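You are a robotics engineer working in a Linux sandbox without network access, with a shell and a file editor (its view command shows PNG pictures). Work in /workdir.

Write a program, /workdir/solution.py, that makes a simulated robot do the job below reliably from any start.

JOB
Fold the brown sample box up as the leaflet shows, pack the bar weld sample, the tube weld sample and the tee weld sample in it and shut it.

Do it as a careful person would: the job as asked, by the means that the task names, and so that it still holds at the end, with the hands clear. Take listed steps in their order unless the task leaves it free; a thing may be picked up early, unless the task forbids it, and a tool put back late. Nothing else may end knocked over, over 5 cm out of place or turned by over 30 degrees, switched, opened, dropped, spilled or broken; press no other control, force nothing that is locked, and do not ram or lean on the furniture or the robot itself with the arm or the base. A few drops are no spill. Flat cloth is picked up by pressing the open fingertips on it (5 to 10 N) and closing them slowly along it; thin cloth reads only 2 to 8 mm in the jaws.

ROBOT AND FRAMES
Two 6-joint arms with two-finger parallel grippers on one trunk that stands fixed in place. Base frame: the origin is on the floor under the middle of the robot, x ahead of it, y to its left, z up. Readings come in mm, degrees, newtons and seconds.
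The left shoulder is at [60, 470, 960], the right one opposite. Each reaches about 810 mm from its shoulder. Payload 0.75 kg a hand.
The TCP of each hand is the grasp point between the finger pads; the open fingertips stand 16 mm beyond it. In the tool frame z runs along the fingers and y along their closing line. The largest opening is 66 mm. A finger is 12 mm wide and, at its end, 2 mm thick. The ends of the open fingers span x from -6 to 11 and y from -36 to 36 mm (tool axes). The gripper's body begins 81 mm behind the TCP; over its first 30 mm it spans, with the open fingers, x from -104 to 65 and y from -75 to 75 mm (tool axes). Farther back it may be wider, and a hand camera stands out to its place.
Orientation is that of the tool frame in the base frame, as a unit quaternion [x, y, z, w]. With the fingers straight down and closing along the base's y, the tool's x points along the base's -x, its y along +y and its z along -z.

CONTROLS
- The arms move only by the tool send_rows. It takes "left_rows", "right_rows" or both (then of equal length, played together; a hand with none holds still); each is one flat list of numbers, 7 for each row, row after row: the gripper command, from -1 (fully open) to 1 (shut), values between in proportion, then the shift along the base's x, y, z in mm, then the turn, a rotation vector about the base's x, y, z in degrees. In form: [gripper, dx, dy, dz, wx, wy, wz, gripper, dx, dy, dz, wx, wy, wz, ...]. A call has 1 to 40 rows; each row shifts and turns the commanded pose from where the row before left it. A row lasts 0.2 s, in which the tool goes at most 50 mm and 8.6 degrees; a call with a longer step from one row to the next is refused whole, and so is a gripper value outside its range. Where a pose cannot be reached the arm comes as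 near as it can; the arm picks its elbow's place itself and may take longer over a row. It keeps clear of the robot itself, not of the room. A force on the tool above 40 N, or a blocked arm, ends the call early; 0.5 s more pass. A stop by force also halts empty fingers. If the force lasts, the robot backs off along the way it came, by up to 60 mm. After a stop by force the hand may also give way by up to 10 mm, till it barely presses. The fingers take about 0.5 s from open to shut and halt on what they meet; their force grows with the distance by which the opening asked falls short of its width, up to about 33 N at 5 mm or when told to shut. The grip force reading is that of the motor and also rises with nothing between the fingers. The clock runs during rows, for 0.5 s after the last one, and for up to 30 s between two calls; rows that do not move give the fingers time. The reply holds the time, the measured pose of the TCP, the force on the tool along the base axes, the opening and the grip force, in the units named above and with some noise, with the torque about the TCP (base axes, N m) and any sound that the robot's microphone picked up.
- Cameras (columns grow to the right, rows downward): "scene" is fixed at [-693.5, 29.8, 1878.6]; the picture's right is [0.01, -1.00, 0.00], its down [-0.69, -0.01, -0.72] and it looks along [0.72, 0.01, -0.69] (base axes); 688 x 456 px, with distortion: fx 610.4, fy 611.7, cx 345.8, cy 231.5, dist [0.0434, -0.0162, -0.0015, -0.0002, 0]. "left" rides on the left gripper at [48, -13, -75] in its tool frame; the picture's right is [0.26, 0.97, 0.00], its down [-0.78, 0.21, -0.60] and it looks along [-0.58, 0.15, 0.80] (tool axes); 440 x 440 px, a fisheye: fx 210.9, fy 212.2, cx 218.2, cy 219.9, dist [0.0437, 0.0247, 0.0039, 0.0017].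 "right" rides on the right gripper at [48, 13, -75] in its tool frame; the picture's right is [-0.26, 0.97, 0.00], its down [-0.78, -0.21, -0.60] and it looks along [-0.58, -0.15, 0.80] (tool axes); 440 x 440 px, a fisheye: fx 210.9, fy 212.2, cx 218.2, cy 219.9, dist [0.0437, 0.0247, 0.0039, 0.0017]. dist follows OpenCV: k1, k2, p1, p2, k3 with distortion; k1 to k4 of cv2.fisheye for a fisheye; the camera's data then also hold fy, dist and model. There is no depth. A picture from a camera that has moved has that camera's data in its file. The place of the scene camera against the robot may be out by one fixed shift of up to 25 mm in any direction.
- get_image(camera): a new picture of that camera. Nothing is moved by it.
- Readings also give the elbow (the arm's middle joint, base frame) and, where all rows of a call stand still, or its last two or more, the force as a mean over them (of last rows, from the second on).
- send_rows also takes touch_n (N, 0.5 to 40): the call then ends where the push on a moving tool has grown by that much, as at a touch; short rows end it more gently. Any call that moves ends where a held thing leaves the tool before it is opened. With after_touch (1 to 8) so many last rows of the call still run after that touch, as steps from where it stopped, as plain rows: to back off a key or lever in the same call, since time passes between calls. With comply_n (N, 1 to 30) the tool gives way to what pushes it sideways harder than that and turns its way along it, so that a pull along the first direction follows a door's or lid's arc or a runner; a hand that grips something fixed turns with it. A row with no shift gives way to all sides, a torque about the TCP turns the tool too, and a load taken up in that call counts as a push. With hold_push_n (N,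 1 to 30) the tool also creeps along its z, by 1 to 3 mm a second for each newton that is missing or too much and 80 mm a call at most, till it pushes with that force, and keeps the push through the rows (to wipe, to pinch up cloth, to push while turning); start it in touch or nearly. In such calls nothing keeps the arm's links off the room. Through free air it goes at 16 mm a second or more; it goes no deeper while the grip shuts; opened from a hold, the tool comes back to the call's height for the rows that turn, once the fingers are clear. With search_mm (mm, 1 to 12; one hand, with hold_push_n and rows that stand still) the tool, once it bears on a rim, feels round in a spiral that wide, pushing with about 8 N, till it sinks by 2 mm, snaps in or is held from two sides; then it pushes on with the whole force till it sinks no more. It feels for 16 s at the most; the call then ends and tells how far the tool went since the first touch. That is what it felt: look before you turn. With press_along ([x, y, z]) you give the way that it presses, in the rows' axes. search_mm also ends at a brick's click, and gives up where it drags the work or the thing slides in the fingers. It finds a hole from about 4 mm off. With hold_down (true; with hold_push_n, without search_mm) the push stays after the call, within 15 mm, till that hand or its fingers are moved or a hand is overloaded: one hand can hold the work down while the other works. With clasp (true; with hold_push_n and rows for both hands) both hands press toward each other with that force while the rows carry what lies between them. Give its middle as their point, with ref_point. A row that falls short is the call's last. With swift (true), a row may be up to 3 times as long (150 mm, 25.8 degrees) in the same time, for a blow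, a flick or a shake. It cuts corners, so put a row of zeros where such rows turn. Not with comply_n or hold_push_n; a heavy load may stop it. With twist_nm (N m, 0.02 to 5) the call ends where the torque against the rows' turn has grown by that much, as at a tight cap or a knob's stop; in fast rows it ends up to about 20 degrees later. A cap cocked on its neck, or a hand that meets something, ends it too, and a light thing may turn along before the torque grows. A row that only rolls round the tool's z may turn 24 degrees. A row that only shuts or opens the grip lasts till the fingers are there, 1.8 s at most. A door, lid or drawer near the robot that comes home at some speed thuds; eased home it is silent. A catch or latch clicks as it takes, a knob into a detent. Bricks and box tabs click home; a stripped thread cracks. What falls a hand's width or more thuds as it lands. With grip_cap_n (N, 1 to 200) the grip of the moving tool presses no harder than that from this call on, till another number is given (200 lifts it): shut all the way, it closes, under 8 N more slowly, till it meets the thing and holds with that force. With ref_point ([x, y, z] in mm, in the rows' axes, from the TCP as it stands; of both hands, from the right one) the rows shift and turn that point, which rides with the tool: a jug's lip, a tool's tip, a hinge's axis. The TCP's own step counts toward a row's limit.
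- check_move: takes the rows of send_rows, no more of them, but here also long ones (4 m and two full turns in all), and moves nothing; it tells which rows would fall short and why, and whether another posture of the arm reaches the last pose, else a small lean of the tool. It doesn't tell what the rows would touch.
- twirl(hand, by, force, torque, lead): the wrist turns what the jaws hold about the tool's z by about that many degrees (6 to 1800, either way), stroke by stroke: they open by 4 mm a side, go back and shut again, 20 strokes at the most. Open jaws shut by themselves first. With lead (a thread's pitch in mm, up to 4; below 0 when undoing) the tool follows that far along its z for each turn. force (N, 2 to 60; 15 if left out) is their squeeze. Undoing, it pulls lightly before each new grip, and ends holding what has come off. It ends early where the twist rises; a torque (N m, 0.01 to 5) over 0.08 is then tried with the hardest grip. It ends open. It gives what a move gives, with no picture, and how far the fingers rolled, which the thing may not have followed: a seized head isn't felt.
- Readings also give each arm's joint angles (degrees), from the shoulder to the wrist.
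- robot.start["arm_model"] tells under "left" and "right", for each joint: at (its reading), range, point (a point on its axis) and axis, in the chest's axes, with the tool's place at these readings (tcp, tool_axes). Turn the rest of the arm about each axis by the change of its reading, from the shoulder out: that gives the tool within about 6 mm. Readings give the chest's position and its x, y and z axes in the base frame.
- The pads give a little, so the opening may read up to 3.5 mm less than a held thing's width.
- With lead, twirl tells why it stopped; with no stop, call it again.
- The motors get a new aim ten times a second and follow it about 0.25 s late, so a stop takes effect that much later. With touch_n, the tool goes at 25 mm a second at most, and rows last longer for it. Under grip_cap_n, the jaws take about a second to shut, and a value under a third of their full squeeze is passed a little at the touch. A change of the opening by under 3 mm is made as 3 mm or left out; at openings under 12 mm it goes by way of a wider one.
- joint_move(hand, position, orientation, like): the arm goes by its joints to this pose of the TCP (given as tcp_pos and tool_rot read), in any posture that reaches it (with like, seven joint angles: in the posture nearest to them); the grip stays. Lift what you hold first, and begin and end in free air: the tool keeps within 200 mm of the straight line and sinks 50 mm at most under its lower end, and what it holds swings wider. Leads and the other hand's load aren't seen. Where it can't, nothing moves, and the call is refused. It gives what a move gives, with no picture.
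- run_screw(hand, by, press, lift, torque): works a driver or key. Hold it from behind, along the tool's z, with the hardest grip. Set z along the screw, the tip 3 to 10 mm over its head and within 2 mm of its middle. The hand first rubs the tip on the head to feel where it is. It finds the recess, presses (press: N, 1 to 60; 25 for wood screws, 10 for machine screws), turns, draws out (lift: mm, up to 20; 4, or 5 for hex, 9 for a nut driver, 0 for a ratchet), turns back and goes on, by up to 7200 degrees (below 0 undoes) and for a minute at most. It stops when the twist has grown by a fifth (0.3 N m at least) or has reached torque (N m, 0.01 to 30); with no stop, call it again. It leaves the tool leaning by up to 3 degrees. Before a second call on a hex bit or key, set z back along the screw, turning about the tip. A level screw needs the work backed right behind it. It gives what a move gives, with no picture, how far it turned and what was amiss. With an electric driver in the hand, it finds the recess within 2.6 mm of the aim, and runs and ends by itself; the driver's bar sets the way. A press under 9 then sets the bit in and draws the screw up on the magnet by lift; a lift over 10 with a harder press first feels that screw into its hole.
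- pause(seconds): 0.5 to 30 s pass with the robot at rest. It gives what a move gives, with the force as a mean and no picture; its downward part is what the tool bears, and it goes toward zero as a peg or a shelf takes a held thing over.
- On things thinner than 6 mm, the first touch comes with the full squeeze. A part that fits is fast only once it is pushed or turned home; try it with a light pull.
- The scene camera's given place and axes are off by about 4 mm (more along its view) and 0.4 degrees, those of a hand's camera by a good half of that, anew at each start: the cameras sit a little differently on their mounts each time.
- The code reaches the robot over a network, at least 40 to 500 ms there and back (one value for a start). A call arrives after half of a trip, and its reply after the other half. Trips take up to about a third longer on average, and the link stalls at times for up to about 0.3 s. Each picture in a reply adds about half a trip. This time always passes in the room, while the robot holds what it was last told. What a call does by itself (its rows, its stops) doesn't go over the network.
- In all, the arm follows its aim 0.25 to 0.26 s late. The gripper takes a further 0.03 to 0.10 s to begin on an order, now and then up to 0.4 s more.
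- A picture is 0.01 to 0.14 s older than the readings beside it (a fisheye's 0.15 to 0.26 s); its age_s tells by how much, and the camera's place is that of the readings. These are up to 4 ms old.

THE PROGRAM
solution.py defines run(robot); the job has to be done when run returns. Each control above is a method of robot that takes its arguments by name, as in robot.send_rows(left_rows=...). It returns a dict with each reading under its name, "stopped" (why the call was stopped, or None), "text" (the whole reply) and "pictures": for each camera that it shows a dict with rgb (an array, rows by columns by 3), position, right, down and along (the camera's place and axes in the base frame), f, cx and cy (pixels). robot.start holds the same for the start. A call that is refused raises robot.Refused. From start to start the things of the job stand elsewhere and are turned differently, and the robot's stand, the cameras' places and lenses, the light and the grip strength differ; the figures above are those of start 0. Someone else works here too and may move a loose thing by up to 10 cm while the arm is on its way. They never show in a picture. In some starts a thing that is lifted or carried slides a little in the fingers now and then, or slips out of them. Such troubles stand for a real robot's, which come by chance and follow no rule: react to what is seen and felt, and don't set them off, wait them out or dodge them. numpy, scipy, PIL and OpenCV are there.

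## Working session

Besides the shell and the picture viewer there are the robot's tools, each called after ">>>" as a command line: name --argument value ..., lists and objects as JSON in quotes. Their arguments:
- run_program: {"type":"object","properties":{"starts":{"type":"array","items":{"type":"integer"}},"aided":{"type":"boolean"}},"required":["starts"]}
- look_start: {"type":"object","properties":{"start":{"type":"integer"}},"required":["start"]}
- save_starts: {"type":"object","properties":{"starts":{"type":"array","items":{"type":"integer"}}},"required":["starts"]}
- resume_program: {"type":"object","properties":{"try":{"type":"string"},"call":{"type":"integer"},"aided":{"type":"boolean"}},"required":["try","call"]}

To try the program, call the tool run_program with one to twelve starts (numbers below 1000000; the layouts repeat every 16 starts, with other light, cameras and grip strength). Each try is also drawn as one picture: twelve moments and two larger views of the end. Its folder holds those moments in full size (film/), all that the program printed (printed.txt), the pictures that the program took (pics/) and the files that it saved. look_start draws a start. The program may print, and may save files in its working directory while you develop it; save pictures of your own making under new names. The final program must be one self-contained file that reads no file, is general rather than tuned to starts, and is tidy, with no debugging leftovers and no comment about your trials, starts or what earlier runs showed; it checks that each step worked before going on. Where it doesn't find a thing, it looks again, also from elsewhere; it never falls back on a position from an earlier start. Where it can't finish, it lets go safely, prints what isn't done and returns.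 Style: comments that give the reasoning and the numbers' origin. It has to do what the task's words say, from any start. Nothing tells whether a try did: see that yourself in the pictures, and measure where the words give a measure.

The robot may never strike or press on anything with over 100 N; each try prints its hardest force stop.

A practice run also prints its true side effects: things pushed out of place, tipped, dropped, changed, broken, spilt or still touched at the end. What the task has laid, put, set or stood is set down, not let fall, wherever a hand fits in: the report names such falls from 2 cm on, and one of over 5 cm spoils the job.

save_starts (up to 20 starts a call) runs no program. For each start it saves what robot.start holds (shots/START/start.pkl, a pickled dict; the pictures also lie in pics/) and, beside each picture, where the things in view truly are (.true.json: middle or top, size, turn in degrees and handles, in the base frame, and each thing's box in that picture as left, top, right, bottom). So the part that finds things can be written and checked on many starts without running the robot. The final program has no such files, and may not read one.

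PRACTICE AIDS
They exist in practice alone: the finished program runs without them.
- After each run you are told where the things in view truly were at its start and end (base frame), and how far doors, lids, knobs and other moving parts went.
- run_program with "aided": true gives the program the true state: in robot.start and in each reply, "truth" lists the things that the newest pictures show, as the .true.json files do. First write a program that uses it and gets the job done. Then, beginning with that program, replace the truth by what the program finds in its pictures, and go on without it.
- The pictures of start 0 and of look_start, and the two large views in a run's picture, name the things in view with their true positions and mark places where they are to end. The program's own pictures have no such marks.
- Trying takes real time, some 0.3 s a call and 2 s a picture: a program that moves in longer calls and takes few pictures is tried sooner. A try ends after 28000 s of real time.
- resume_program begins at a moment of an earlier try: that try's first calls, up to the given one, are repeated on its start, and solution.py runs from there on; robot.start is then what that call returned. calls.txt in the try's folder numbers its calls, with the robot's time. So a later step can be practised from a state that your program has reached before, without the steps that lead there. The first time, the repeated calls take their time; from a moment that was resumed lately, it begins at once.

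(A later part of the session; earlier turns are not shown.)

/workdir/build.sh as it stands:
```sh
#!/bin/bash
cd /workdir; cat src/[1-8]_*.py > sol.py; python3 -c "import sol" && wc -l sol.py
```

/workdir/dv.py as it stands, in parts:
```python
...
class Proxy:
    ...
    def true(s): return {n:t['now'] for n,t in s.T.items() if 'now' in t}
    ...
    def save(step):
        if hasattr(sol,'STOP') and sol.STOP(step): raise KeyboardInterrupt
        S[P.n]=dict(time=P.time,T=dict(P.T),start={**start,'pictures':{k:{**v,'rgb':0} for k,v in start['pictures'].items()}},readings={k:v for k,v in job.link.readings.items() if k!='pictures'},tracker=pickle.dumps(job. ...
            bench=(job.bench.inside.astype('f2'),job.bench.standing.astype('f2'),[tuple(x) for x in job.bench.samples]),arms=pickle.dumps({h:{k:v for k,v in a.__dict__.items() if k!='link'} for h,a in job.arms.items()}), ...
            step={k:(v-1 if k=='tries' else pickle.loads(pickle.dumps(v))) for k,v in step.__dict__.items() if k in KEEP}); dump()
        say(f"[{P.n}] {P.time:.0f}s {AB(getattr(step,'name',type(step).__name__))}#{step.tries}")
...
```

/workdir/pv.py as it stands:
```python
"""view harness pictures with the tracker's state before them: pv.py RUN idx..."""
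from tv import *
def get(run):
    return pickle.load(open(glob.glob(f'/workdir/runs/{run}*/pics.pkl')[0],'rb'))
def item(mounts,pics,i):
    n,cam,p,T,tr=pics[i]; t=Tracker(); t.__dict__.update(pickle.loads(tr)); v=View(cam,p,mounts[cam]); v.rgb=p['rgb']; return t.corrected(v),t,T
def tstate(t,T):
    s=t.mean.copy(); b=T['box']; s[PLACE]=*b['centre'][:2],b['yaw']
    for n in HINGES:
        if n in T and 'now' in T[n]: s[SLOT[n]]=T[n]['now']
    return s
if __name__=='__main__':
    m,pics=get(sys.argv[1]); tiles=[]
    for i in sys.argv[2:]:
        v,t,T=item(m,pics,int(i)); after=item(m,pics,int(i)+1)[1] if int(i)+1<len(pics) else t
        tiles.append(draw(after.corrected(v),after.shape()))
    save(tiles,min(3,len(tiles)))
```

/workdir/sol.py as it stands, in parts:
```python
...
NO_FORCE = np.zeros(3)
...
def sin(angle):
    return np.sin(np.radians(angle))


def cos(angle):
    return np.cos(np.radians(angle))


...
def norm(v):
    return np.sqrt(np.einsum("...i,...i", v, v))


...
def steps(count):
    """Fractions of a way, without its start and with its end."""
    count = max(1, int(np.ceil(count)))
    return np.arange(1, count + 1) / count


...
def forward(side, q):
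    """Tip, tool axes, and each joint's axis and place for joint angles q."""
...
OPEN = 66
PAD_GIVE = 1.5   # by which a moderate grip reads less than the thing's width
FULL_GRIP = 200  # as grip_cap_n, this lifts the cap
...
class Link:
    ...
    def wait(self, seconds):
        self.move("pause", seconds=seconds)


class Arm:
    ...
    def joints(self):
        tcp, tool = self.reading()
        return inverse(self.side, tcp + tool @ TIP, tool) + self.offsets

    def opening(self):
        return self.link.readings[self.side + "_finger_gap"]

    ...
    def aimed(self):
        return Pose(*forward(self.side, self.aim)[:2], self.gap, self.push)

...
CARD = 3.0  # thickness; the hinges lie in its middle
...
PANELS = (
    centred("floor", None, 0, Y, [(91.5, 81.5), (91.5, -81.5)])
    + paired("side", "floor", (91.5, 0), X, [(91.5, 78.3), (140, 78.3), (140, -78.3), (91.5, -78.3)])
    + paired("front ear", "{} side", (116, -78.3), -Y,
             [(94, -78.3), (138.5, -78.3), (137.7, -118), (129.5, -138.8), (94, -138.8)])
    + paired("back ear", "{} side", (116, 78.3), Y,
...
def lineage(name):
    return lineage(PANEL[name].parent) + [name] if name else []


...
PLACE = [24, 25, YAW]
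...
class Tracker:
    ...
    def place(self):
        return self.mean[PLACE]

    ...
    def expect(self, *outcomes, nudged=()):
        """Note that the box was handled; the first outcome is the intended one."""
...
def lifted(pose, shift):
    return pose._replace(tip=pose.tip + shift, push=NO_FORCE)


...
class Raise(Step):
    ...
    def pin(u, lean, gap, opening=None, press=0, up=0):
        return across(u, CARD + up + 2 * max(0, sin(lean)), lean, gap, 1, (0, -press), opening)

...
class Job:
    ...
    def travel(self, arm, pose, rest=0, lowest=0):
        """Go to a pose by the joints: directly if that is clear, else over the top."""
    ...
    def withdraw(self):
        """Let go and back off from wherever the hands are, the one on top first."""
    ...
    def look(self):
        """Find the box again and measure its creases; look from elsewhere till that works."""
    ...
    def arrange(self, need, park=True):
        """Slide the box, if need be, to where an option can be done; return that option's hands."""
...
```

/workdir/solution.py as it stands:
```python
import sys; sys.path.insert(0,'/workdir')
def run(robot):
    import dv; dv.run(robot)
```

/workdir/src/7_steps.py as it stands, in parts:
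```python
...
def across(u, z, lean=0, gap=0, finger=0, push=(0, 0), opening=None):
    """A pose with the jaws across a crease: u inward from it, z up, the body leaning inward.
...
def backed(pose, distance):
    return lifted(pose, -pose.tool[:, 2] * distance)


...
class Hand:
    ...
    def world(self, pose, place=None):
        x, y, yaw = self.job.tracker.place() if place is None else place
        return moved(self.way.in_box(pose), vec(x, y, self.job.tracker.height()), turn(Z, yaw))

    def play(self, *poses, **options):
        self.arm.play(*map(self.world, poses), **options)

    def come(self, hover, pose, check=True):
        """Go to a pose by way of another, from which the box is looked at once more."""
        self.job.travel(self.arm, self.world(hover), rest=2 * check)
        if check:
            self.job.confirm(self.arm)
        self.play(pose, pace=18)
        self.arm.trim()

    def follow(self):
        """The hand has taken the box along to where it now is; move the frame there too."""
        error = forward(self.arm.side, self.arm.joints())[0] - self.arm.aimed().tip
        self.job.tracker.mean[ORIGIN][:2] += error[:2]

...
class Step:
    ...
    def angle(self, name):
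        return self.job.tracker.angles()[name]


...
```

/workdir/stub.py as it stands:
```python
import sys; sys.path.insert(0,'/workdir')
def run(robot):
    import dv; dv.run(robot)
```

```bash
cd /workdir && ./o 051_start4 trace | grep -v "travel\|view_of" | sed -n 1,140p | cut -c1-150 | awk '/\[35\]/{f=1} f' | head -110
```

```text
# [35] 80s ls#1
#  hands [('l', '-92,0,0', -1)] 80
37 confirm:1910 pic14 
#  confirm @380,250,71 e3,1,0 ls=0(-0)
38 come:1150 l e-0,-0,-1 F-1,-3,3 g60.9 
39 pinch:1269 l e1,2,-2 F1,1,23 g60.5 
40 pinch:1272 l e-1,2,-2 F1,2,21 g48.3 @=379,245,71
41 roll:1278 l e3,1,-5 F-4,-9,3 g34.3 @=378,246,71
42 pinch:1294 l e-1,2,-2 F-4,-4,-1 g46.2 @=379,248,71
43 pinch:1295 l e2,2,-3 F-0,1,-6 g46.6 @=379,249,71
#   look 45 @379,249,71 e4,1,0 ls=0(-1)
# [45] 107s ls#2
#  hands [('l', '-92,0,0', -1)] 80
47 confirm:1910 pic16 
#  confirm @379,249,71 e3,1,-0 ls=0(-1)
48 come:1150 l e0,-0,0 F-1,-3,4 g60.5 
49 pinch:1269 l e2,3,-2 F3,2,23 g60.2 
50 pinch:1272 l e1,3,-2 F4,5,21 g51.0 @=379,246,70
51 roll:1278 l e2,2,-5 F-5,-8,6 g35.4 @=378,248,70
52 pinch:1294 l e-2,3,-3 F-5,-6,-0 g46.6 @=379,250,70
53 pinch:1295 l e1,2,-3 F-0,2,-6 g46.9 @=379,251,70
#   look 55 @379,251,70 e4,2,1 ls=0(-1)
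# [55] 132s ls#3
#  hands [('l', '-92,0,0', -1)] 81
57 confirm:1910 pic18 
#  confirm @379,251,70 e4,2,1 ls=0(-1)
58 come:1150 l e-1,0,0 F1,-2,4 g59.8 
59 pinch:1269 l e1,4,-1 F0,-0,22 g59.2 
60 pinch:1272 l e-2,3,-2 F3,6,22 g43.9 @=379,248,70
61 roll:1278 l e3,1,-4 F-3,-8,7 g34.0 @=378,247,70
62 pinch:1294 l e1,2,-2 F-2,-5,-0 g45.9 @=378,249,70
63 pinch:1295 l e2,2,-1 F0,1,-6 g46.2 @=378,250,70
#   look 65 @378,250,70 e3,2,0 ls=0(-1)
# [65] 153s ls#4
#  hands [('l', '-92,0,0', -1)] 81
67 confirm:1910 pic20 
#  confirm @378,250,70 e3,1,0 ls=0(-1)
68 come:1150 l e-2,-1,-3 F-1,-3,3 g59.8 
69 trim:328 l e0,2,-5 F-5,-9,-6 g59.8 
70 trim:328 l e0,2,-1 F-0,1,-6 g59.8 
71 pinch:1269 l e1,3,-2 F0,2,21 g59.5 
72 pinch:1272 l e0,3,-2 F3,3,17 g49.0 @=378,247,70
73 roll:1278 l e3,4,-5 F-5,-8,4 g33.7 @=377,250,69
74 pinch:1294 l e0,5,-2 F-3,0,-1 g45.9 @=377,255,69
75 pinch:1295 l e1,2,1 F-1,1,-5 g46.2 
#   look 77 @377,255,69 e3,1,0 ls=0(-1)
# [77] 181s ls#5
#  hands [('l', '-92,0,0', -1)] 81
79 confirm:1910 pic22 
#  confirm @377,255,69 e3,1,0 ls=0(-1)
80 come:1150 l e-0,0,-1 F0,-2,4 g59.8 
81 pinch:1269 l e1,3,-2 F-1,-2,25 g59.8 
82 pinch:1272 l e2,3,-2 F1,-2,24 g52.0 @=377,252,69
83 roll:1278 l e2,2,-6 F-4,-8,5 g34.3 @=376,254,68
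84 pinch:1294 l e-3,4,-2 F-4,-4,1 g45.2 @=377,256,68
85 pinch:1295 l e2,3,-1 F0,1,-6 g45.9 @=377,257,69
#   look 87 @377,257,69 e3,1,-0 ls=0(-2)
# [87] 206s ls#6
#  hands [('l', '-92,0,0', -1)] 80
89 confirm:1910 pic24 
#  confirm @377,257,69 e4,1,-0 ls=0(-2)
90 come:1150 l e-0,2,-1 F-0,-3,3 g59.8 
91 trim:328 l e1,4,-4 F6,9,3 g59.8 
92 trim:328 l e0,0,-2 F1,2,-5 g59.8 
93 pinch:1269 l e1,2,-1 F7,12,25 g59.2 
94 pinch:1272 l e-2,2,-2 F3,7,22 g44.5 @=377,254,68
95 roll:1278 l e2,0,-4 F-2,-4,8 g35.0 @=376,252,68
96 pinch:1294 l e-0,1,-2 F-3,-6,-1 g46.9 @=377,255,68
97 pinch:1295 l e1,-0,-4 F0,1,-6 g46.9 @=376,255,68
#   look 99 @376,255,68 e3,1,0 ls=0(-2)
# [99] 232s ls#7
#  hands [('l', '-92,0,0', -1)] 82
101 confirm:1910 pic26 
#  confirm @376,255,68 e3,1,0 ls=0(-1)
102 come:1150 l e-3,1,-0 F-1,-1,3 g59.8 
103 trim:328 l e-2,1,-1 F2,4,3 g59.8 
104 trim:328 l e1,1,-1 F-2,-0,-3 g59.8 
105 pinch:1269 l e1,2,-2 F-3,-1,24 g59.8 
106 pinch:1272 l e2,2,-2 F3,8,23 g50.7 @=376,253,68
107 roll:1278 l e3,2,-5 F-4,-7,8 g35.0 @=376,254,68
108 pinch:1294 l e-2,2,-2 F-4,-5,4 g46.6 @=377,257,68
109 pinch:1295 l e1,-1,-4 F-1,1,-6 g47.3 @=377,258,68
#   look 111 @377,258,68 e3,1,0 ls=0(-1)
# [111] 260s ls#8
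#  hands [('l', '-92,0,0', -1)] 80
113 confirm:1910 pic28 
#  confirm @377,258,68 e3,1,0 ls=0(-1)
114 come:1150 l e-1,-0,-0 F-1,-1,3 g59.8 
115 pinch:1269 l e-0,2,-1 F4,5,27 g59.2 
116 pinch:1272 l e-4,2,-2 F4,7,22 g43.9 @=377,254,68
117 roll:1278 l e2,1,-4 F-2,-3,8 g33.7 @=376,252,67
118 pinch:1294 l e-0,1,-2 F-4,-8,0 g45.6 @=377,255,67
119 pinch:1295 l e1,0,-5 F0,1,-7 g45.9 @=377,256,67
#   look 121 @377,256,67 e2,1,1 ls=0(-2)
# [121] 280s ls#9
#  hands [('l', '-92,0,0', -1)] 83
123 confirm:1910 pic30 
#  confirm @377,256,67 e3,2,1 ls=0(-1)
124 come:1150 l e-1,-0,-1 F-0,-0,4 g59.8 
125 pinch:1269 l e1,1,-1 F0,-2,26 g59.2 
126 pinch:1272 l e-2,1,-1 F-0,1,25 g45.2 @=376,253,67
127 roll:1278 l e3,1,-4 F-2,-4,11 g33.7 @=375,251,67
128 pinch:1294 l e-1,1,-2 F-3,-3,1 g45.6 @=376,253,67
129 pinch:1295 l e1,-0,-3 F0,1,-6 g46.2 @=376,254,67
#   look 131 @376,254,67 e3,2,1 ls=0(-1)
# [131] 306s ls#10
#  hands [('l', '-92,0,0', -1)] 83
133 confirm:1910 pic32 
#  confirm @376,254,67 e3,1,0 ls=0(-1)
134 come:1150 l e-1,-1,-2 F-0,-2,3 g59.8 
```

```bash
cd /workdir && ./o 051_start2 trace | awk '/\[267\]/{f=1} f' | cut -c1-170 | head -64; ./o 051_start11 trace | awk '/\[228\]/{f=1} f' | cut -c1-170 | head -24
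```

```text
# [267] 614s Latch#1
#  hands [('r', '50,-82,0', -1), ('l', '-62,-82,0', -1)] 3
268 travel:1823 l e-2,-1,2 F1,-2,4 g0.0 
269 confirm:1910 pic52 
#  confirm @358,258,-14 e-5,1,0 fw=44(-2) wt=0(+4) iw=90(-2)
270 come:1150 l e-1,-1,1 F-0,1,4 g0.0 
271 trim:328 l e-2,-0,-1 F-4,2,3 g0.0 
272 trim:328 l e-1,1,-1 F-3,-2,3 g0.0 
273 hold_down:1174 l e-1,2,1 F-11,2,30 g0.0 
274 travel:1823 r e-3,1,-1 F-3,-8,5 g65.8 @=359,258,-14
275 come:1150 r e-0,-2,-2 F-3,-13,6 g65.8 fw=47 iw=95
276 trim:328 r e0,0,0 F-3,-12,6 g65.8 fw=44 iw=91
277 act:1460 r e-1,-1,-2 F-3,-18,6 g66.0 ls=85 lfe=88 fw=81 rfe=88
278 act:1462 r e-2,1,1 F1,3,6 g29.9 lfe=90 fw=89 iw=102
279 act:1463 r e-2,0,-2 F-2,-2,17 g31.7 wt=4 iw=108
280 act:1465 l e1,-1,-0 F-5,6,1 g49.9 iw=113 rfe=90
281 act:1467 l e3,-3,5 F-3,0,19 g22.1 ls=87 wt=41 rs=86 iw=118 @=359,255,-15t2
282 act:1468 l e1,-6,1 F5,-9,0 g10.8 bw=-2 fw=91 wt=57 rs=88 iw=123 @=360,255,-16t4
283 act:1469 r e-2,-1,-7 F-2,-0,18 g34.5 
284 act:1474 r e-3,0,-3 F1,8,-8 g44.4 bw=0 iw=121 @=361,256,-16
285 act:1475 r e1,1,1 F0,-1,-6 g0.0 wt=59
286 act:1476 r e-1,1,0 F-2,-12,6 g0.0 @=361,257,-16
287 press_home:1484 r e-1,1,1 F-3,-9,8 g0.0 
288 press_home:1488 l e1,-1,1 F-1,-2,6 g9.4 @=360,259,-15
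289 press_home:1491 r e-2,2,-0 F-0,-4,18 g0.0 iw=119 @=360,260,-15
290 press_home:1491 r e-2,2,-0 F5,10,21 g0.0 wt=61
291 press_home:1491 r e-2,2,-1 F1,-1,28 g0.0 wt=64 iw=116
292 press_home:1491 r e-2,2,-1 F4,6,30 g0.0 wt=66 iw=114 @=360,260,-16
293 press_home:1492 heard: click, click ls=89 wt=81 iw=99 @=360,259,-16t1
294 press_home:1493 l e-1,1,-1 F2,-4,3 g14.7 wt=86 iw=95
295 act:1479 r e-1,3,3 F4,14,-7 g0.0 fw=89 @=362,257,-18
296 let_go:1169 l e-2,3,-1 F-1,-0,-4 g33.6 
297 let_go:1170 l e0,-0,-2 F-0,-0,-6 g33.6 
298 travel:1823 r e-1,-0,-1 F1,0,-6 g66.0 
299 view_of:1879 pic53 
#   look 299 @362,257,-18 e-7,1,-0 fw=89(-7) wt=85(+9) iw=94(+0) rfe=90(-11)
# [299] 681s lw#1
300 travel:1823 r e1,1,3 F6,2,4 g66.0 
#  hands [('l', '-87,219,0', 1)] 23
301 travel:1823 l e-2,1,-0 F6,1,-4 g51.5 
302 confirm:1910 pic54 
#  confirm @362,257,-18 e-7,1,0 lw=0(-0) fw=89(-7) wt=85(+9) rfe=90(-11)
303 come:1150 l e-1,2,2 F2,2,4 g51.5 
304 trim:328 l e-1,-0,-0 F-3,1,4 g51.5 
305 pinch:1269 l e-1,-1,1 F0,2,28 g52.0 
306 pinch:1272 l e0,-0,1 F2,-1,16 g42.1 @=360,259,-18
307 roll:1278 l e1,0,-1 F-10,-2,30 g41.2 lw=25
308 roll:1278 l e-2,0,-2 F-13,-3,32 g36.6 lw=51
309 pinch:1291 
310 pinch:1294 l e-1,1,-1 F3,1,7 g46.7 lw=26 @=361,258,-18
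311 pinch:1295 l e1,1,-4 F2,0,-6 g48.3 bw=-3 lid=-5 @=364,259,-18t8
312 travel:1823 l e-1,-1,-0 F10,-1,1 g66.0 lid=-3 @=148,245,-90t60
313 view_of:1879 pic55 
#   unexplained 313 (55,)
#   unexplained 313 (150,)
314 travel:1823 l e1,0,-1 F6,5,0 g66.0 ls=92 bw=3 lw=23 lid=-9 @=244,226,-89t11
315 view_of:1879 pic56 
#   unexplained 315 (55,)
#   unexplained 315 (150,)
316 travel:1823 l e-1,-0,0 F-6,6,-2 g66.0 
317 view_of:1879 pic57 
#   unexplained 317 (55,)
#   unexplained 317 (150,)
318 travel:1823 l e-2,-2,1 F6,-4,1 g66.0 
# [228] 501s iw#1
229 travel:1823 r e3,-1,-1 F7,-2,4 g65.8 
#  hands [('l', '0,-136,0', -1)] 29
230 travel:1823 l e1,-0,-1 F-5,9,1 g61.6 
231 confirm:1910 pic46 
#  confirm @319,274,14 e3,-5,-1 iw=0(-0)
232 come:1150 l e1,-0,-0 F1,-1,3 g61.6 
233 pinch:1269 l e0,1,1 F-0,5,26 g60.6 
234 pinch:1272 l e1,0,1 F-4,7,23 g48.4 @=321,269,14
235 roll:1278 l e-1,1,0 F4,-8,12 g43.4 wt=8 iw=15 @=321,272,14
236 roll:1278 l e-0,-1,-0 F-1,-2,24 g42.9 wt=4 iw=45 @=322,273,13
237 pinch:1291 wt=2 iw=47
238 pinch:1294 l e0,0,-1 F-0,0,-1 g53.8 wt=-3 iw=23 @=320,274,14
239 pinch:1295 l e-0,-0,-3 F0,1,-7 g54.9 fw=-3 wt=-5 @=320,272,14t9
240 travel:1823 l e1,-0,-1 F-0,-1,-5 g65.8 fw=0 rfe=84 wt=1 rs=86 lfe=84 ls=86 @=485,85,-105 bar=596,-100,748,-2 lea=654,391,873,-52
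241 view_of:1879 pic47 
#   unexplained 241 (55,)
#   unexplained 241 (150,)
242 travel:1823 l e-4,-12,-0 F3,-1,0 g65.8 
243 travel:1823 l e2,-1,0 F7,-1,-0 g65.8 
244 view_of:1879 pic48 
#   unexplained 244 (55,)
#   unexplained 244 (150,)
245 travel:1823 l e1,-1,0 F1,-1,-3 g65.8 
```

```bash
cd /workdir && for s in 2 11; do ./o 051_start$s trace | grep -A5 "pinch:1269" | grep "pinch:1269\|pinch:1272\|roll:1278" | cut -c1-90; done; ls runs/050*/ | head -30; ls runs/051_start2/film; sed -n 1,60p runs/050_start4/out.txt | cut -c1-200
```

```text
49 pinch:1269 l e0,-1,1 F-4,3,23 g61.0 
50 pinch:1272 l e0,-1,1 F4,-3,12 g50.1 @=491,184,-5
51 roll:1278 l e-0,0,-0 F-11,6,22 g46.7 ls=24
52 roll:1278 l e-1,-0,-1 F-17,8,28 g44.6 ls=51 @=492,183,-5
86 pinch:1269 l e1,2,-0 F-4,7,22 g60.3 
87 pinch:1272 l e2,2,-0 F0,1,25 g48.5 @=444,218,48
88 roll:1278 l e0,0,-1 F3,-8,12 g45.3 rs=22 @=443,217,48
89 roll:1278 l e1,-0,-1 F1,7,24 g43.9 rs=49
218 pinch:1269 l e-2,2,1 F3,-3,22 g61.2 
219 pinch:1272 l e-2,3,1 F-7,9,26 g50.4 @=366,240,-12
220 roll:1278 l e-3,1,0 F6,-6,10 g43.7 wt=9 iw=14 @=367,244,-13
221 roll:1278 l e-2,-1,0 F-2,-1,26 g43.0 wt=4 iw=46 @=368,244,-13
246 pinch:1269 l e-2,0,1 F-2,1,23 g65.5 
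247 pinch:1272 l e-2,-1,1 F-8,5,26 g56.1 iw=91 @=360,258,-14
248 roll:1278 l e0,-0,0 F5,-4,15 g52.9 fw=22 wt=5 iw=100
249 roll:1278 l e1,-1,-0 F1,-5,24 g52.4 fw=49 rs=83 rfe=81
259 pinch:1269 l e-1,0,1 F-1,0,26 g63.7 iw=90
260 pinch:1272 l e-1,3,1 F-3,4,26 g50.8 @=359,255,-14
261 roll:1278 l e-0,0,-0 F6,-4,10 g43.9 fw=50 @=359,257,-14
262 roll:1278 l e0,-2,-0 F1,-3,25 g42.8 lfe=88 fw=78 rs=81 rfe=87
305 pinch:1269 l e-1,-1,1 F0,2,28 g52.0 
306 pinch:1272 l e0,-0,1 F2,-1,16 g42.1 @=360,259,-18
307 roll:1278 l e1,0,-1 F-10,-2,30 g41.2 lw=25
308 roll:1278 l e-2,0,-2 F-13,-3,32 g36.6 lw=51
50 pinch:1269 l e0,2,2 F0,-0,28 g59.8 
51 pinch:1272 l e-1,2,2 F1,1,26 g47.8 @=351,163,51
52 roll:1278 l e0,0,1 F-2,-8,11 g45.2 ls=22 @=351,164,51
53 roll:1278 l e-0,-0,0 F-1,9,27 g45.0 ls=49
98 pinch:1269 l e1,1,0 F3,7,24 g59.5 
99 pinch:1272 l e-2,1,1 F-3,-4,16 g49.7 @=396,98,86
100 roll:1278 l e-0,-0,-0 F7,9,25 g48.6 rs=24
101 roll:1278 l e1,-0,-1 F13,13,28 g44.2 rs=51 @=397,96,86
233 pinch:1269 l e0,1,1 F-0,5,26 g60.6 
234 pinch:1272 l e1,0,1 F-4,7,23 g48.4 @=321,269,14
235 roll:1278 l e-1,1,0 F4,-8,12 g43.4 wt=8 iw=15 @=321,272,14
236 roll:1278 l e-0,-1,-0 F-1,-2,24 g42.9 wt=4 iw=45 @=322,273,13
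runs/050_start11/:
calls.txt
film
film.png
out.txt
pics
pics.pkl
printed.txt
servo.pkl
solution.py
states.pkl
trace.txt

runs/050_start13/:
calls.txt
film
film.png
out.txt
pics
pics.pkl
printed.txt
servo.pkl
solution.py
states.pkl
trace.txt

runs/050_start14/:
calls.txt
film
film.png
00_0s.png
01_26s.png
02_74s.png
03_98s.png
04_126s.png
05_182s.png
06_231s.png
07_326s.png
08_405s.png
09_503s.png
10_700s.png
11_754s.png
survey 36 @380,250,71 e3,1,0 ls=0(-0) h741.5 0.2,-0.3,0.3,0.4,0.1,4.4 0.2,-0.5,-0.1,0.7,-0.7,5.1 ['556,-2,121,86,22', '605,-149,177,67,33', '417,-117,115,71,26'] ['bar409,-130,116', 'tub552,-5,-60', '
18 14 0 33/7/-0/F28,14/d13 45/45/12/F29,17/d5 56/40/0/F24,6/d2
18 8 0 42/13/-0/F30,14/d9 47/46/11/F27,14/d2 57/44/0/F23,15/d4
12 8 0 44/15/0/F24,6/d10 46/46/12/F23,12/d4 58/35/0/F19,5/d3
14 14 -1 48/46/0/F24,11/d8 49/47/0/F22,11/d4 56/49/0/F18,9/d2
  look 138 @389,298,68 e3,1,0 ls=0(-0)
18 14 -1 48/46/0/F28,15/d5 48/46/0/F25,13/d4 56/47/0/F22,11/d0
10 10 -1 49/48/0/F20,10/d5 49/48/0/F19,7/d3 54/47/1/F13,8/d2
14 14 -3 47/45/0/F23,11/d7 45/44/0/F23,10/d4 56/45/0/F19,10/d2
  look 221 @392,330,63 e3,1,0 ls=0(-1)
drag 5 25 25,0 28,-1
drag 9 25 27,1 30,0
  259 stopped in row 3 (left hand): the force on the tool passed its limit at 40 N (th
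! 259 Stopped: stopped in row 3 (left hand): the force on the tool passed its limit at 40 N (the readings are from after the stop); the commanded pose is now the measured one. Not done: fold up the le
end 263 434s cpu4 ls=0 bw=0 fw=0 lbe=1 lfe=0 wt=0 rs=0 iw=0 rbe=0 rfe=1 lid=-0 lw=0 rw=0 flap=0
```

```bash
cd /workdir && python3 - <<'E'
import pickle,glob,numpy as np
from PIL import Image
from pv import *
t=[]
for run,idx in (('051_start2',(55,56,57)),):
    m,p=get(run)
    t+= [p[i][2]['rgb'] for i in idx]
Image.fromarray(np.hstack(t)).save('v/a.png')
E
```

```text
(no output)
```

View /workdir/v/a.png

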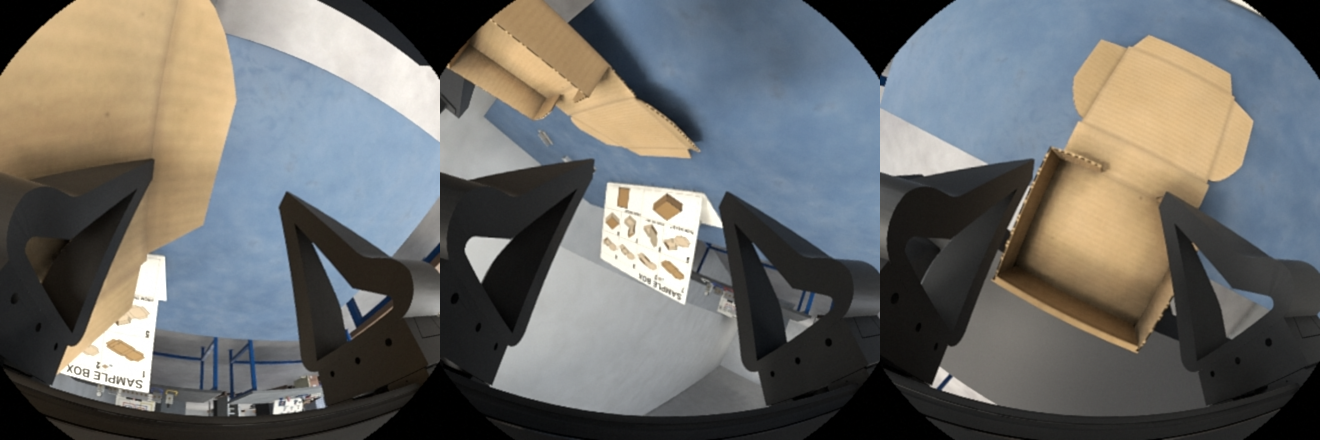

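```bash
cd /workdir && grep -n "^def " ops.py && sed -n '/^def pinch/,/^def /p' ops.py | cut -c1-220; for s in 11 13 14; do cat runs/050_start$s/out.txt | grep "^[0-9]" | cut -c1-100; done; ls runs | tail -12
```

```text
2:def drag(b,h,src,dst):
5:def grasp(b,h,P,n,L,t0,top=57,hold=6,face=True,first=50):
26:def fold(b,h,name,P,n,L,**kw):
32:def carry(b,h,x,y,yaw):
35:def leave(b,h,g=14,up=60):
37:def hold(b,h,p,z,y,N=18):
39:def ear(b,h,sx,sy,side,top=148,hold=4,r=36,depth=22):
46:def park(b,h):
57:def finish(b,h,P,n,L,t0,top=150,k=.01,link=0,hold=6,depth=13,N=10):
70:def take(b,h,sx,y=0,depth=25):
74:def release(b,h,g=14):
77:def ear(b,h,sx,sy,top=148,hold=4,r=36,depth=22):
85:def fold2(b,h,ang,P,n,L,**kw):
91:def pinch(b,h,P,n,span,t0,top=48,hold=4,face=True,S2=18,d=7,floor=0):
116:def chain(fw,wt,iw,rho,off=1.5):
119:def rollover(b,h):
129:def rollover(b,h):
141:def roll2(b,h,x=0):
152:def roll2(b,h,x=0):
163:def roll2(b,h,x=0):
174:def roll3(b,h,x=0):
191:def lean_to(h,a,p,az=0):
194:def roll6(b,h,r,xr=-50,xl=45,l=-65):
211:def finish(b,h,P,n,L,t0,top=150,hold=5,depth=14,N=9):
219:def tilt(b,h,sx=-1,y=25,top=92):
226:def pack(b,h,name,x,w,z):
237:def lidpt(bw,lid,s,off):
240:def shut(b,h,x=0):
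249:def shut(b,h,r,x=45):
def pinch(b,h,P,n,span,t0,top=48,hold=4,face=True,S2=18,d=7,floor=0):
    """span: how far the panel's edge lies outside the hinge; True when it ends held by its faces"""
    c=Cut(h,P,n,[(4,3,-3),(2,4,25),(2,5,top)]); S,N=(14,18) if t0<6 else (12,15)
    at=lambda u,l,g,cmd,F=0,up=0:c.at(u,3+up+2*max(0,sin(l)),l,g,1,cmd,(0,-F))
    def roll(l0,l1,F=N,tag='roll',g1=None):
        g=h.gap+2; g1=g if g1 is None else g1; m=int(np.ceil(abs(l1-l0)/5.5))
        return h.play([at(2,l0+(l1-l0)*t,g+(g1-g)*t,floor,F) for t in np.arange(1,m+1)/m],tag=tag and f'{tag} {l1}')
    W=min(66,span+14); l=-3.2; d=min(d,(W-span)/2)
    h.fly(*at(d,l,W,W,0,4)[:3],height=740+95); h.fix(); h.play([at(d,l,W,W,N)],n=3,tag=None)
    h.play([at(4,l,span+4,floor,N)],n=4,tag='close',grip_cap_n=S)
    ok=roll(l,26); l=26
    if ok and (h.gap>.6*span or t0>15):
        ok=top==l or roll(l,top); l=top
        if ok and face and t0>18:
            h.play([(None,None,0,h.F)],tag=None,grip_cap_n=S2)
            if h.gap>10: roll(l,0,N*.7,'back',3); l=0
            if h.gap<12:
                if l<top: roll(l,top,8)
                b.wait(hold); print('held',b.angles()); roll(top,0,3,'back'); release(b,h); return True
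        elif ok:
            if not face and t0>18 and not floor: h.play([(None,None,0,h.F)],n=3,tag='squeeze',grip_cap_n=S2)
            b.wait(hold); print('held',b.angles())
    if ok and l>12: roll(l,12,4,None); l=12
    g=h.gap+2; h.play([at(2,l,g,floor,0,2)],n=1,tag=None); h.play([at(3,l,g+10,g+10,0,6),at(4,l,W,W,0,8),at(6,l,W,W,0,12),at(6,-3,W,W,0,85)],tag='open',grip_cap_n=200)
    return False
def chain(fw,wt,iw,rho,off=1.5):
18 14 0 stopped in row 4 (left hand): the force  49/49/13/F26,29/d2 52/51/12/F25,22/d1
18 8 0 46/24/0/F30,18/d7 49/48/13/F25,27/d1 53/34/1/F26,15/d6
12 8 0 48/27/0/F22,13/d5 50/49/12/F20,16/d1 53/40/0/F19,10/d5
14 14 -1 49/46/0/F26,25/d6 50/49/13/F21,20/d1 51/47/1/F20,16/d2
18 14 -1 48/46/0/F27,28/d6 52/51/13/F24,23/d1 51/50/10/F23,21/d1
10 10 -1 50/47/0/F19,20/d6 49/48/0/F15,14/d1 53/50/0/F15,11/d2
14 14 -3 46/44/0/F22,26/d9 50/49/13/F21,22/d1 52/45/0/F19,13/d3
18 14 0 41/9/-0/F28,21/d4 48/48/13/F27,28/d2 53/53/12/F28,27/d1
18 8 0 45/12/-0/F30,17/d4 54/37/0/F26,24/d1 55/43/1/F27,21/d4
12 8 0 46/14/-0/F27,13/d3 51/29/0/F19,13/d4 53/39/1/F21,17/d3
14 14 -1 47/46/0/F29,23/d3 49/47/0/F26,19/d2 55/55/12/F24,22/d0
18 14 -1 48/46/0/F33,28/d2 49/46/0/F28,24/d3 56/49/0/F29,25/d0
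10 10 -1 48/47/0/F25,23/d2 49/47/0/F19,15/d1 55/53/1/F21,19/d1
14 14 -3 46/44/0/F30,27/d3 46/46/11/F26,28/d2 55/45/0/F26,22/d2
049_start13
049_start2
049_start4
050_start11
050_start13
050_start14
050_start4
050_start8
051_start11
051_start2
051_start4
051_start9
```

```bash
cd /workdir
cat > tweak.py <<'E'
def xp(step,N1,N2,S2,exit,top=48):
    self=step
    hand, = job.arrange(self.pinching)
    arm, start = hand.arm, self.angle(self.name)
    span = self.span * cos(start) + CARD * sin(start)
    wide = min(OPEN, span + 12); least=span-14; dz=[0]
    W=hand.world; hand.world=lambda p,place=None: lifted(W(p,place),dz[0]*Z)
    both=lambda u,gap,opening=None,force=N1,up=0: across(u, CARD / 2 + up, self.level, gap, 0, (0, -force), opening)
    hand.come(both(-span/2,wide,force=0,up=95),both(-span/2,wide,force=0,up=5))
    p0=P.place(); Fz=lambda: f"{job.link.readings[arm.side+'_wrist_force'][2]:.0f}"; ez=lambda:(forward(arm.side, arm.joints())[0] - arm.aimed().tip)[2]
    hand.play(both(-span/2,wide),least=3)
    dz[0]=ez(); L=f'{N1},{N2},{S2},{exit} s{start:.0f} dz{dz[0]:.1f}'
    middle=-span/2-2.5
    hand.play(both(middle,wide,span-8),least=4,cap=14); hand.follow()
    pivot,lean=middle+(arm.opening()+PAD_GIVE)/2,self.level; L+=f' g{arm.opening():.0f}/F{Fz()}'
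    def roll(last,N,cap=None):
        gap=arm.opening()+PAD_GIVE; n0=-arm.push[2]
        hand.play(*(self.pin(pivot,lean+(last-lean)*t,gap,least,n0+(N-n0)*min(1,2*t)) for t in steps(abs(last-lean)/5.5)),cap=cap); return last
    A=lambda: f" {arm.opening():.0f}/F{Fz()}/a{P.true()[self.name]:.0f}"
    lean=roll(20,N1); L+=A()
    if arm.opening()>span-9:
        lean=roll(top,N2,S2); L+=A(); job.link.wait(1)
        if exit=='roll': lean=roll(22,3); L+=A()
    if exit=='up':
        free=self.pin(pivot,lean,min(OPEN,arm.opening()+12),press=6); hand.play(free,least=3,cap=FULL_GRIP); hand.play(lifted(free,8*Z),lifted(free,60*Z))
    else:
        hand.play(self.pin(pivot,lean,arm.opening()+PAD_GIVE,least,2),least=2)
        free=self.pin(pivot,lean,min(OPEN,arm.opening()+12),press=0,up=1); hand.play(free,least=3,cap=FULL_GRIP)
        hand.play(backed(free,10),lifted(backed(free,25),45*Z))
    b=P.T['box']; L+=f" rest{P.true()[self.name]:.0f} d{norm((P.place()-p0)[:2]):.0f}"
    if b['tilt']:
        L+=f" STUCK{b['tilt']}"; up=arm.aimed(); low=hand.world(lifted(free,1*Z))._replace(push=NO_FORCE)
        job.link.wait(3); L+=f" w{P.T['box']['tilt']}"
        for name,ps in (('back',[low,backed(low,15)]),
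                        ('slide',[low,lifted(low,low.tool[:,0]*25),lifted(low,-low.tool[:,0]*25),low]),
                        ('upright',[low,hand.world(self.pin(pivot,-2,OPEN,press=8))]),
                        ('outward',[low,hand.world(self.pin(pivot,-25,OPEN,up=28))])):
            if not P.T['box']['tilt']: break
            arm.play(*ps,pace=10); arm.play(lifted(arm.aimed()._replace(push=NO_FORCE),45*Z)); L+=f" {name}{P.T['box']['tilt']}"
    say(L)
    job.tracker.expect({self.name:P.true()[self.name]},nudged=[p.name for p in PANELS if self.name in lineage(p.name)])
    job.tracker.mean[PLACE]+=P.place()-p0
    if P.true()[self.name]>10:
        hand.world=W; q=across(-32,4,0,0)
        job.travel(arm,hand.world(lifted(q,60*Z))); hand.play(q._replace(push=-8*Z),pace=12); job.link.wait(5); hand.play(lifted(q,60*Z))
        job.tracker.expect({self.name:P.true()[self.name]})
    job.look()
def fs(step):
    V=[(20,20,14,'up'),(20,9,14,'back'),(20,9,9,'roll'),(20,9,14,'up')]
    for k in range(24):
        try: xp(step,*V[(k+1)%4])
        except Setback as e: say('setback',str(e)[:70]); job.withdraw(); job.look()
    raise KeyboardInterrupt
job.finish_step=fs
E
cp stub.py solution.py; ./build.sh
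```

```text
2021 sol.py
```

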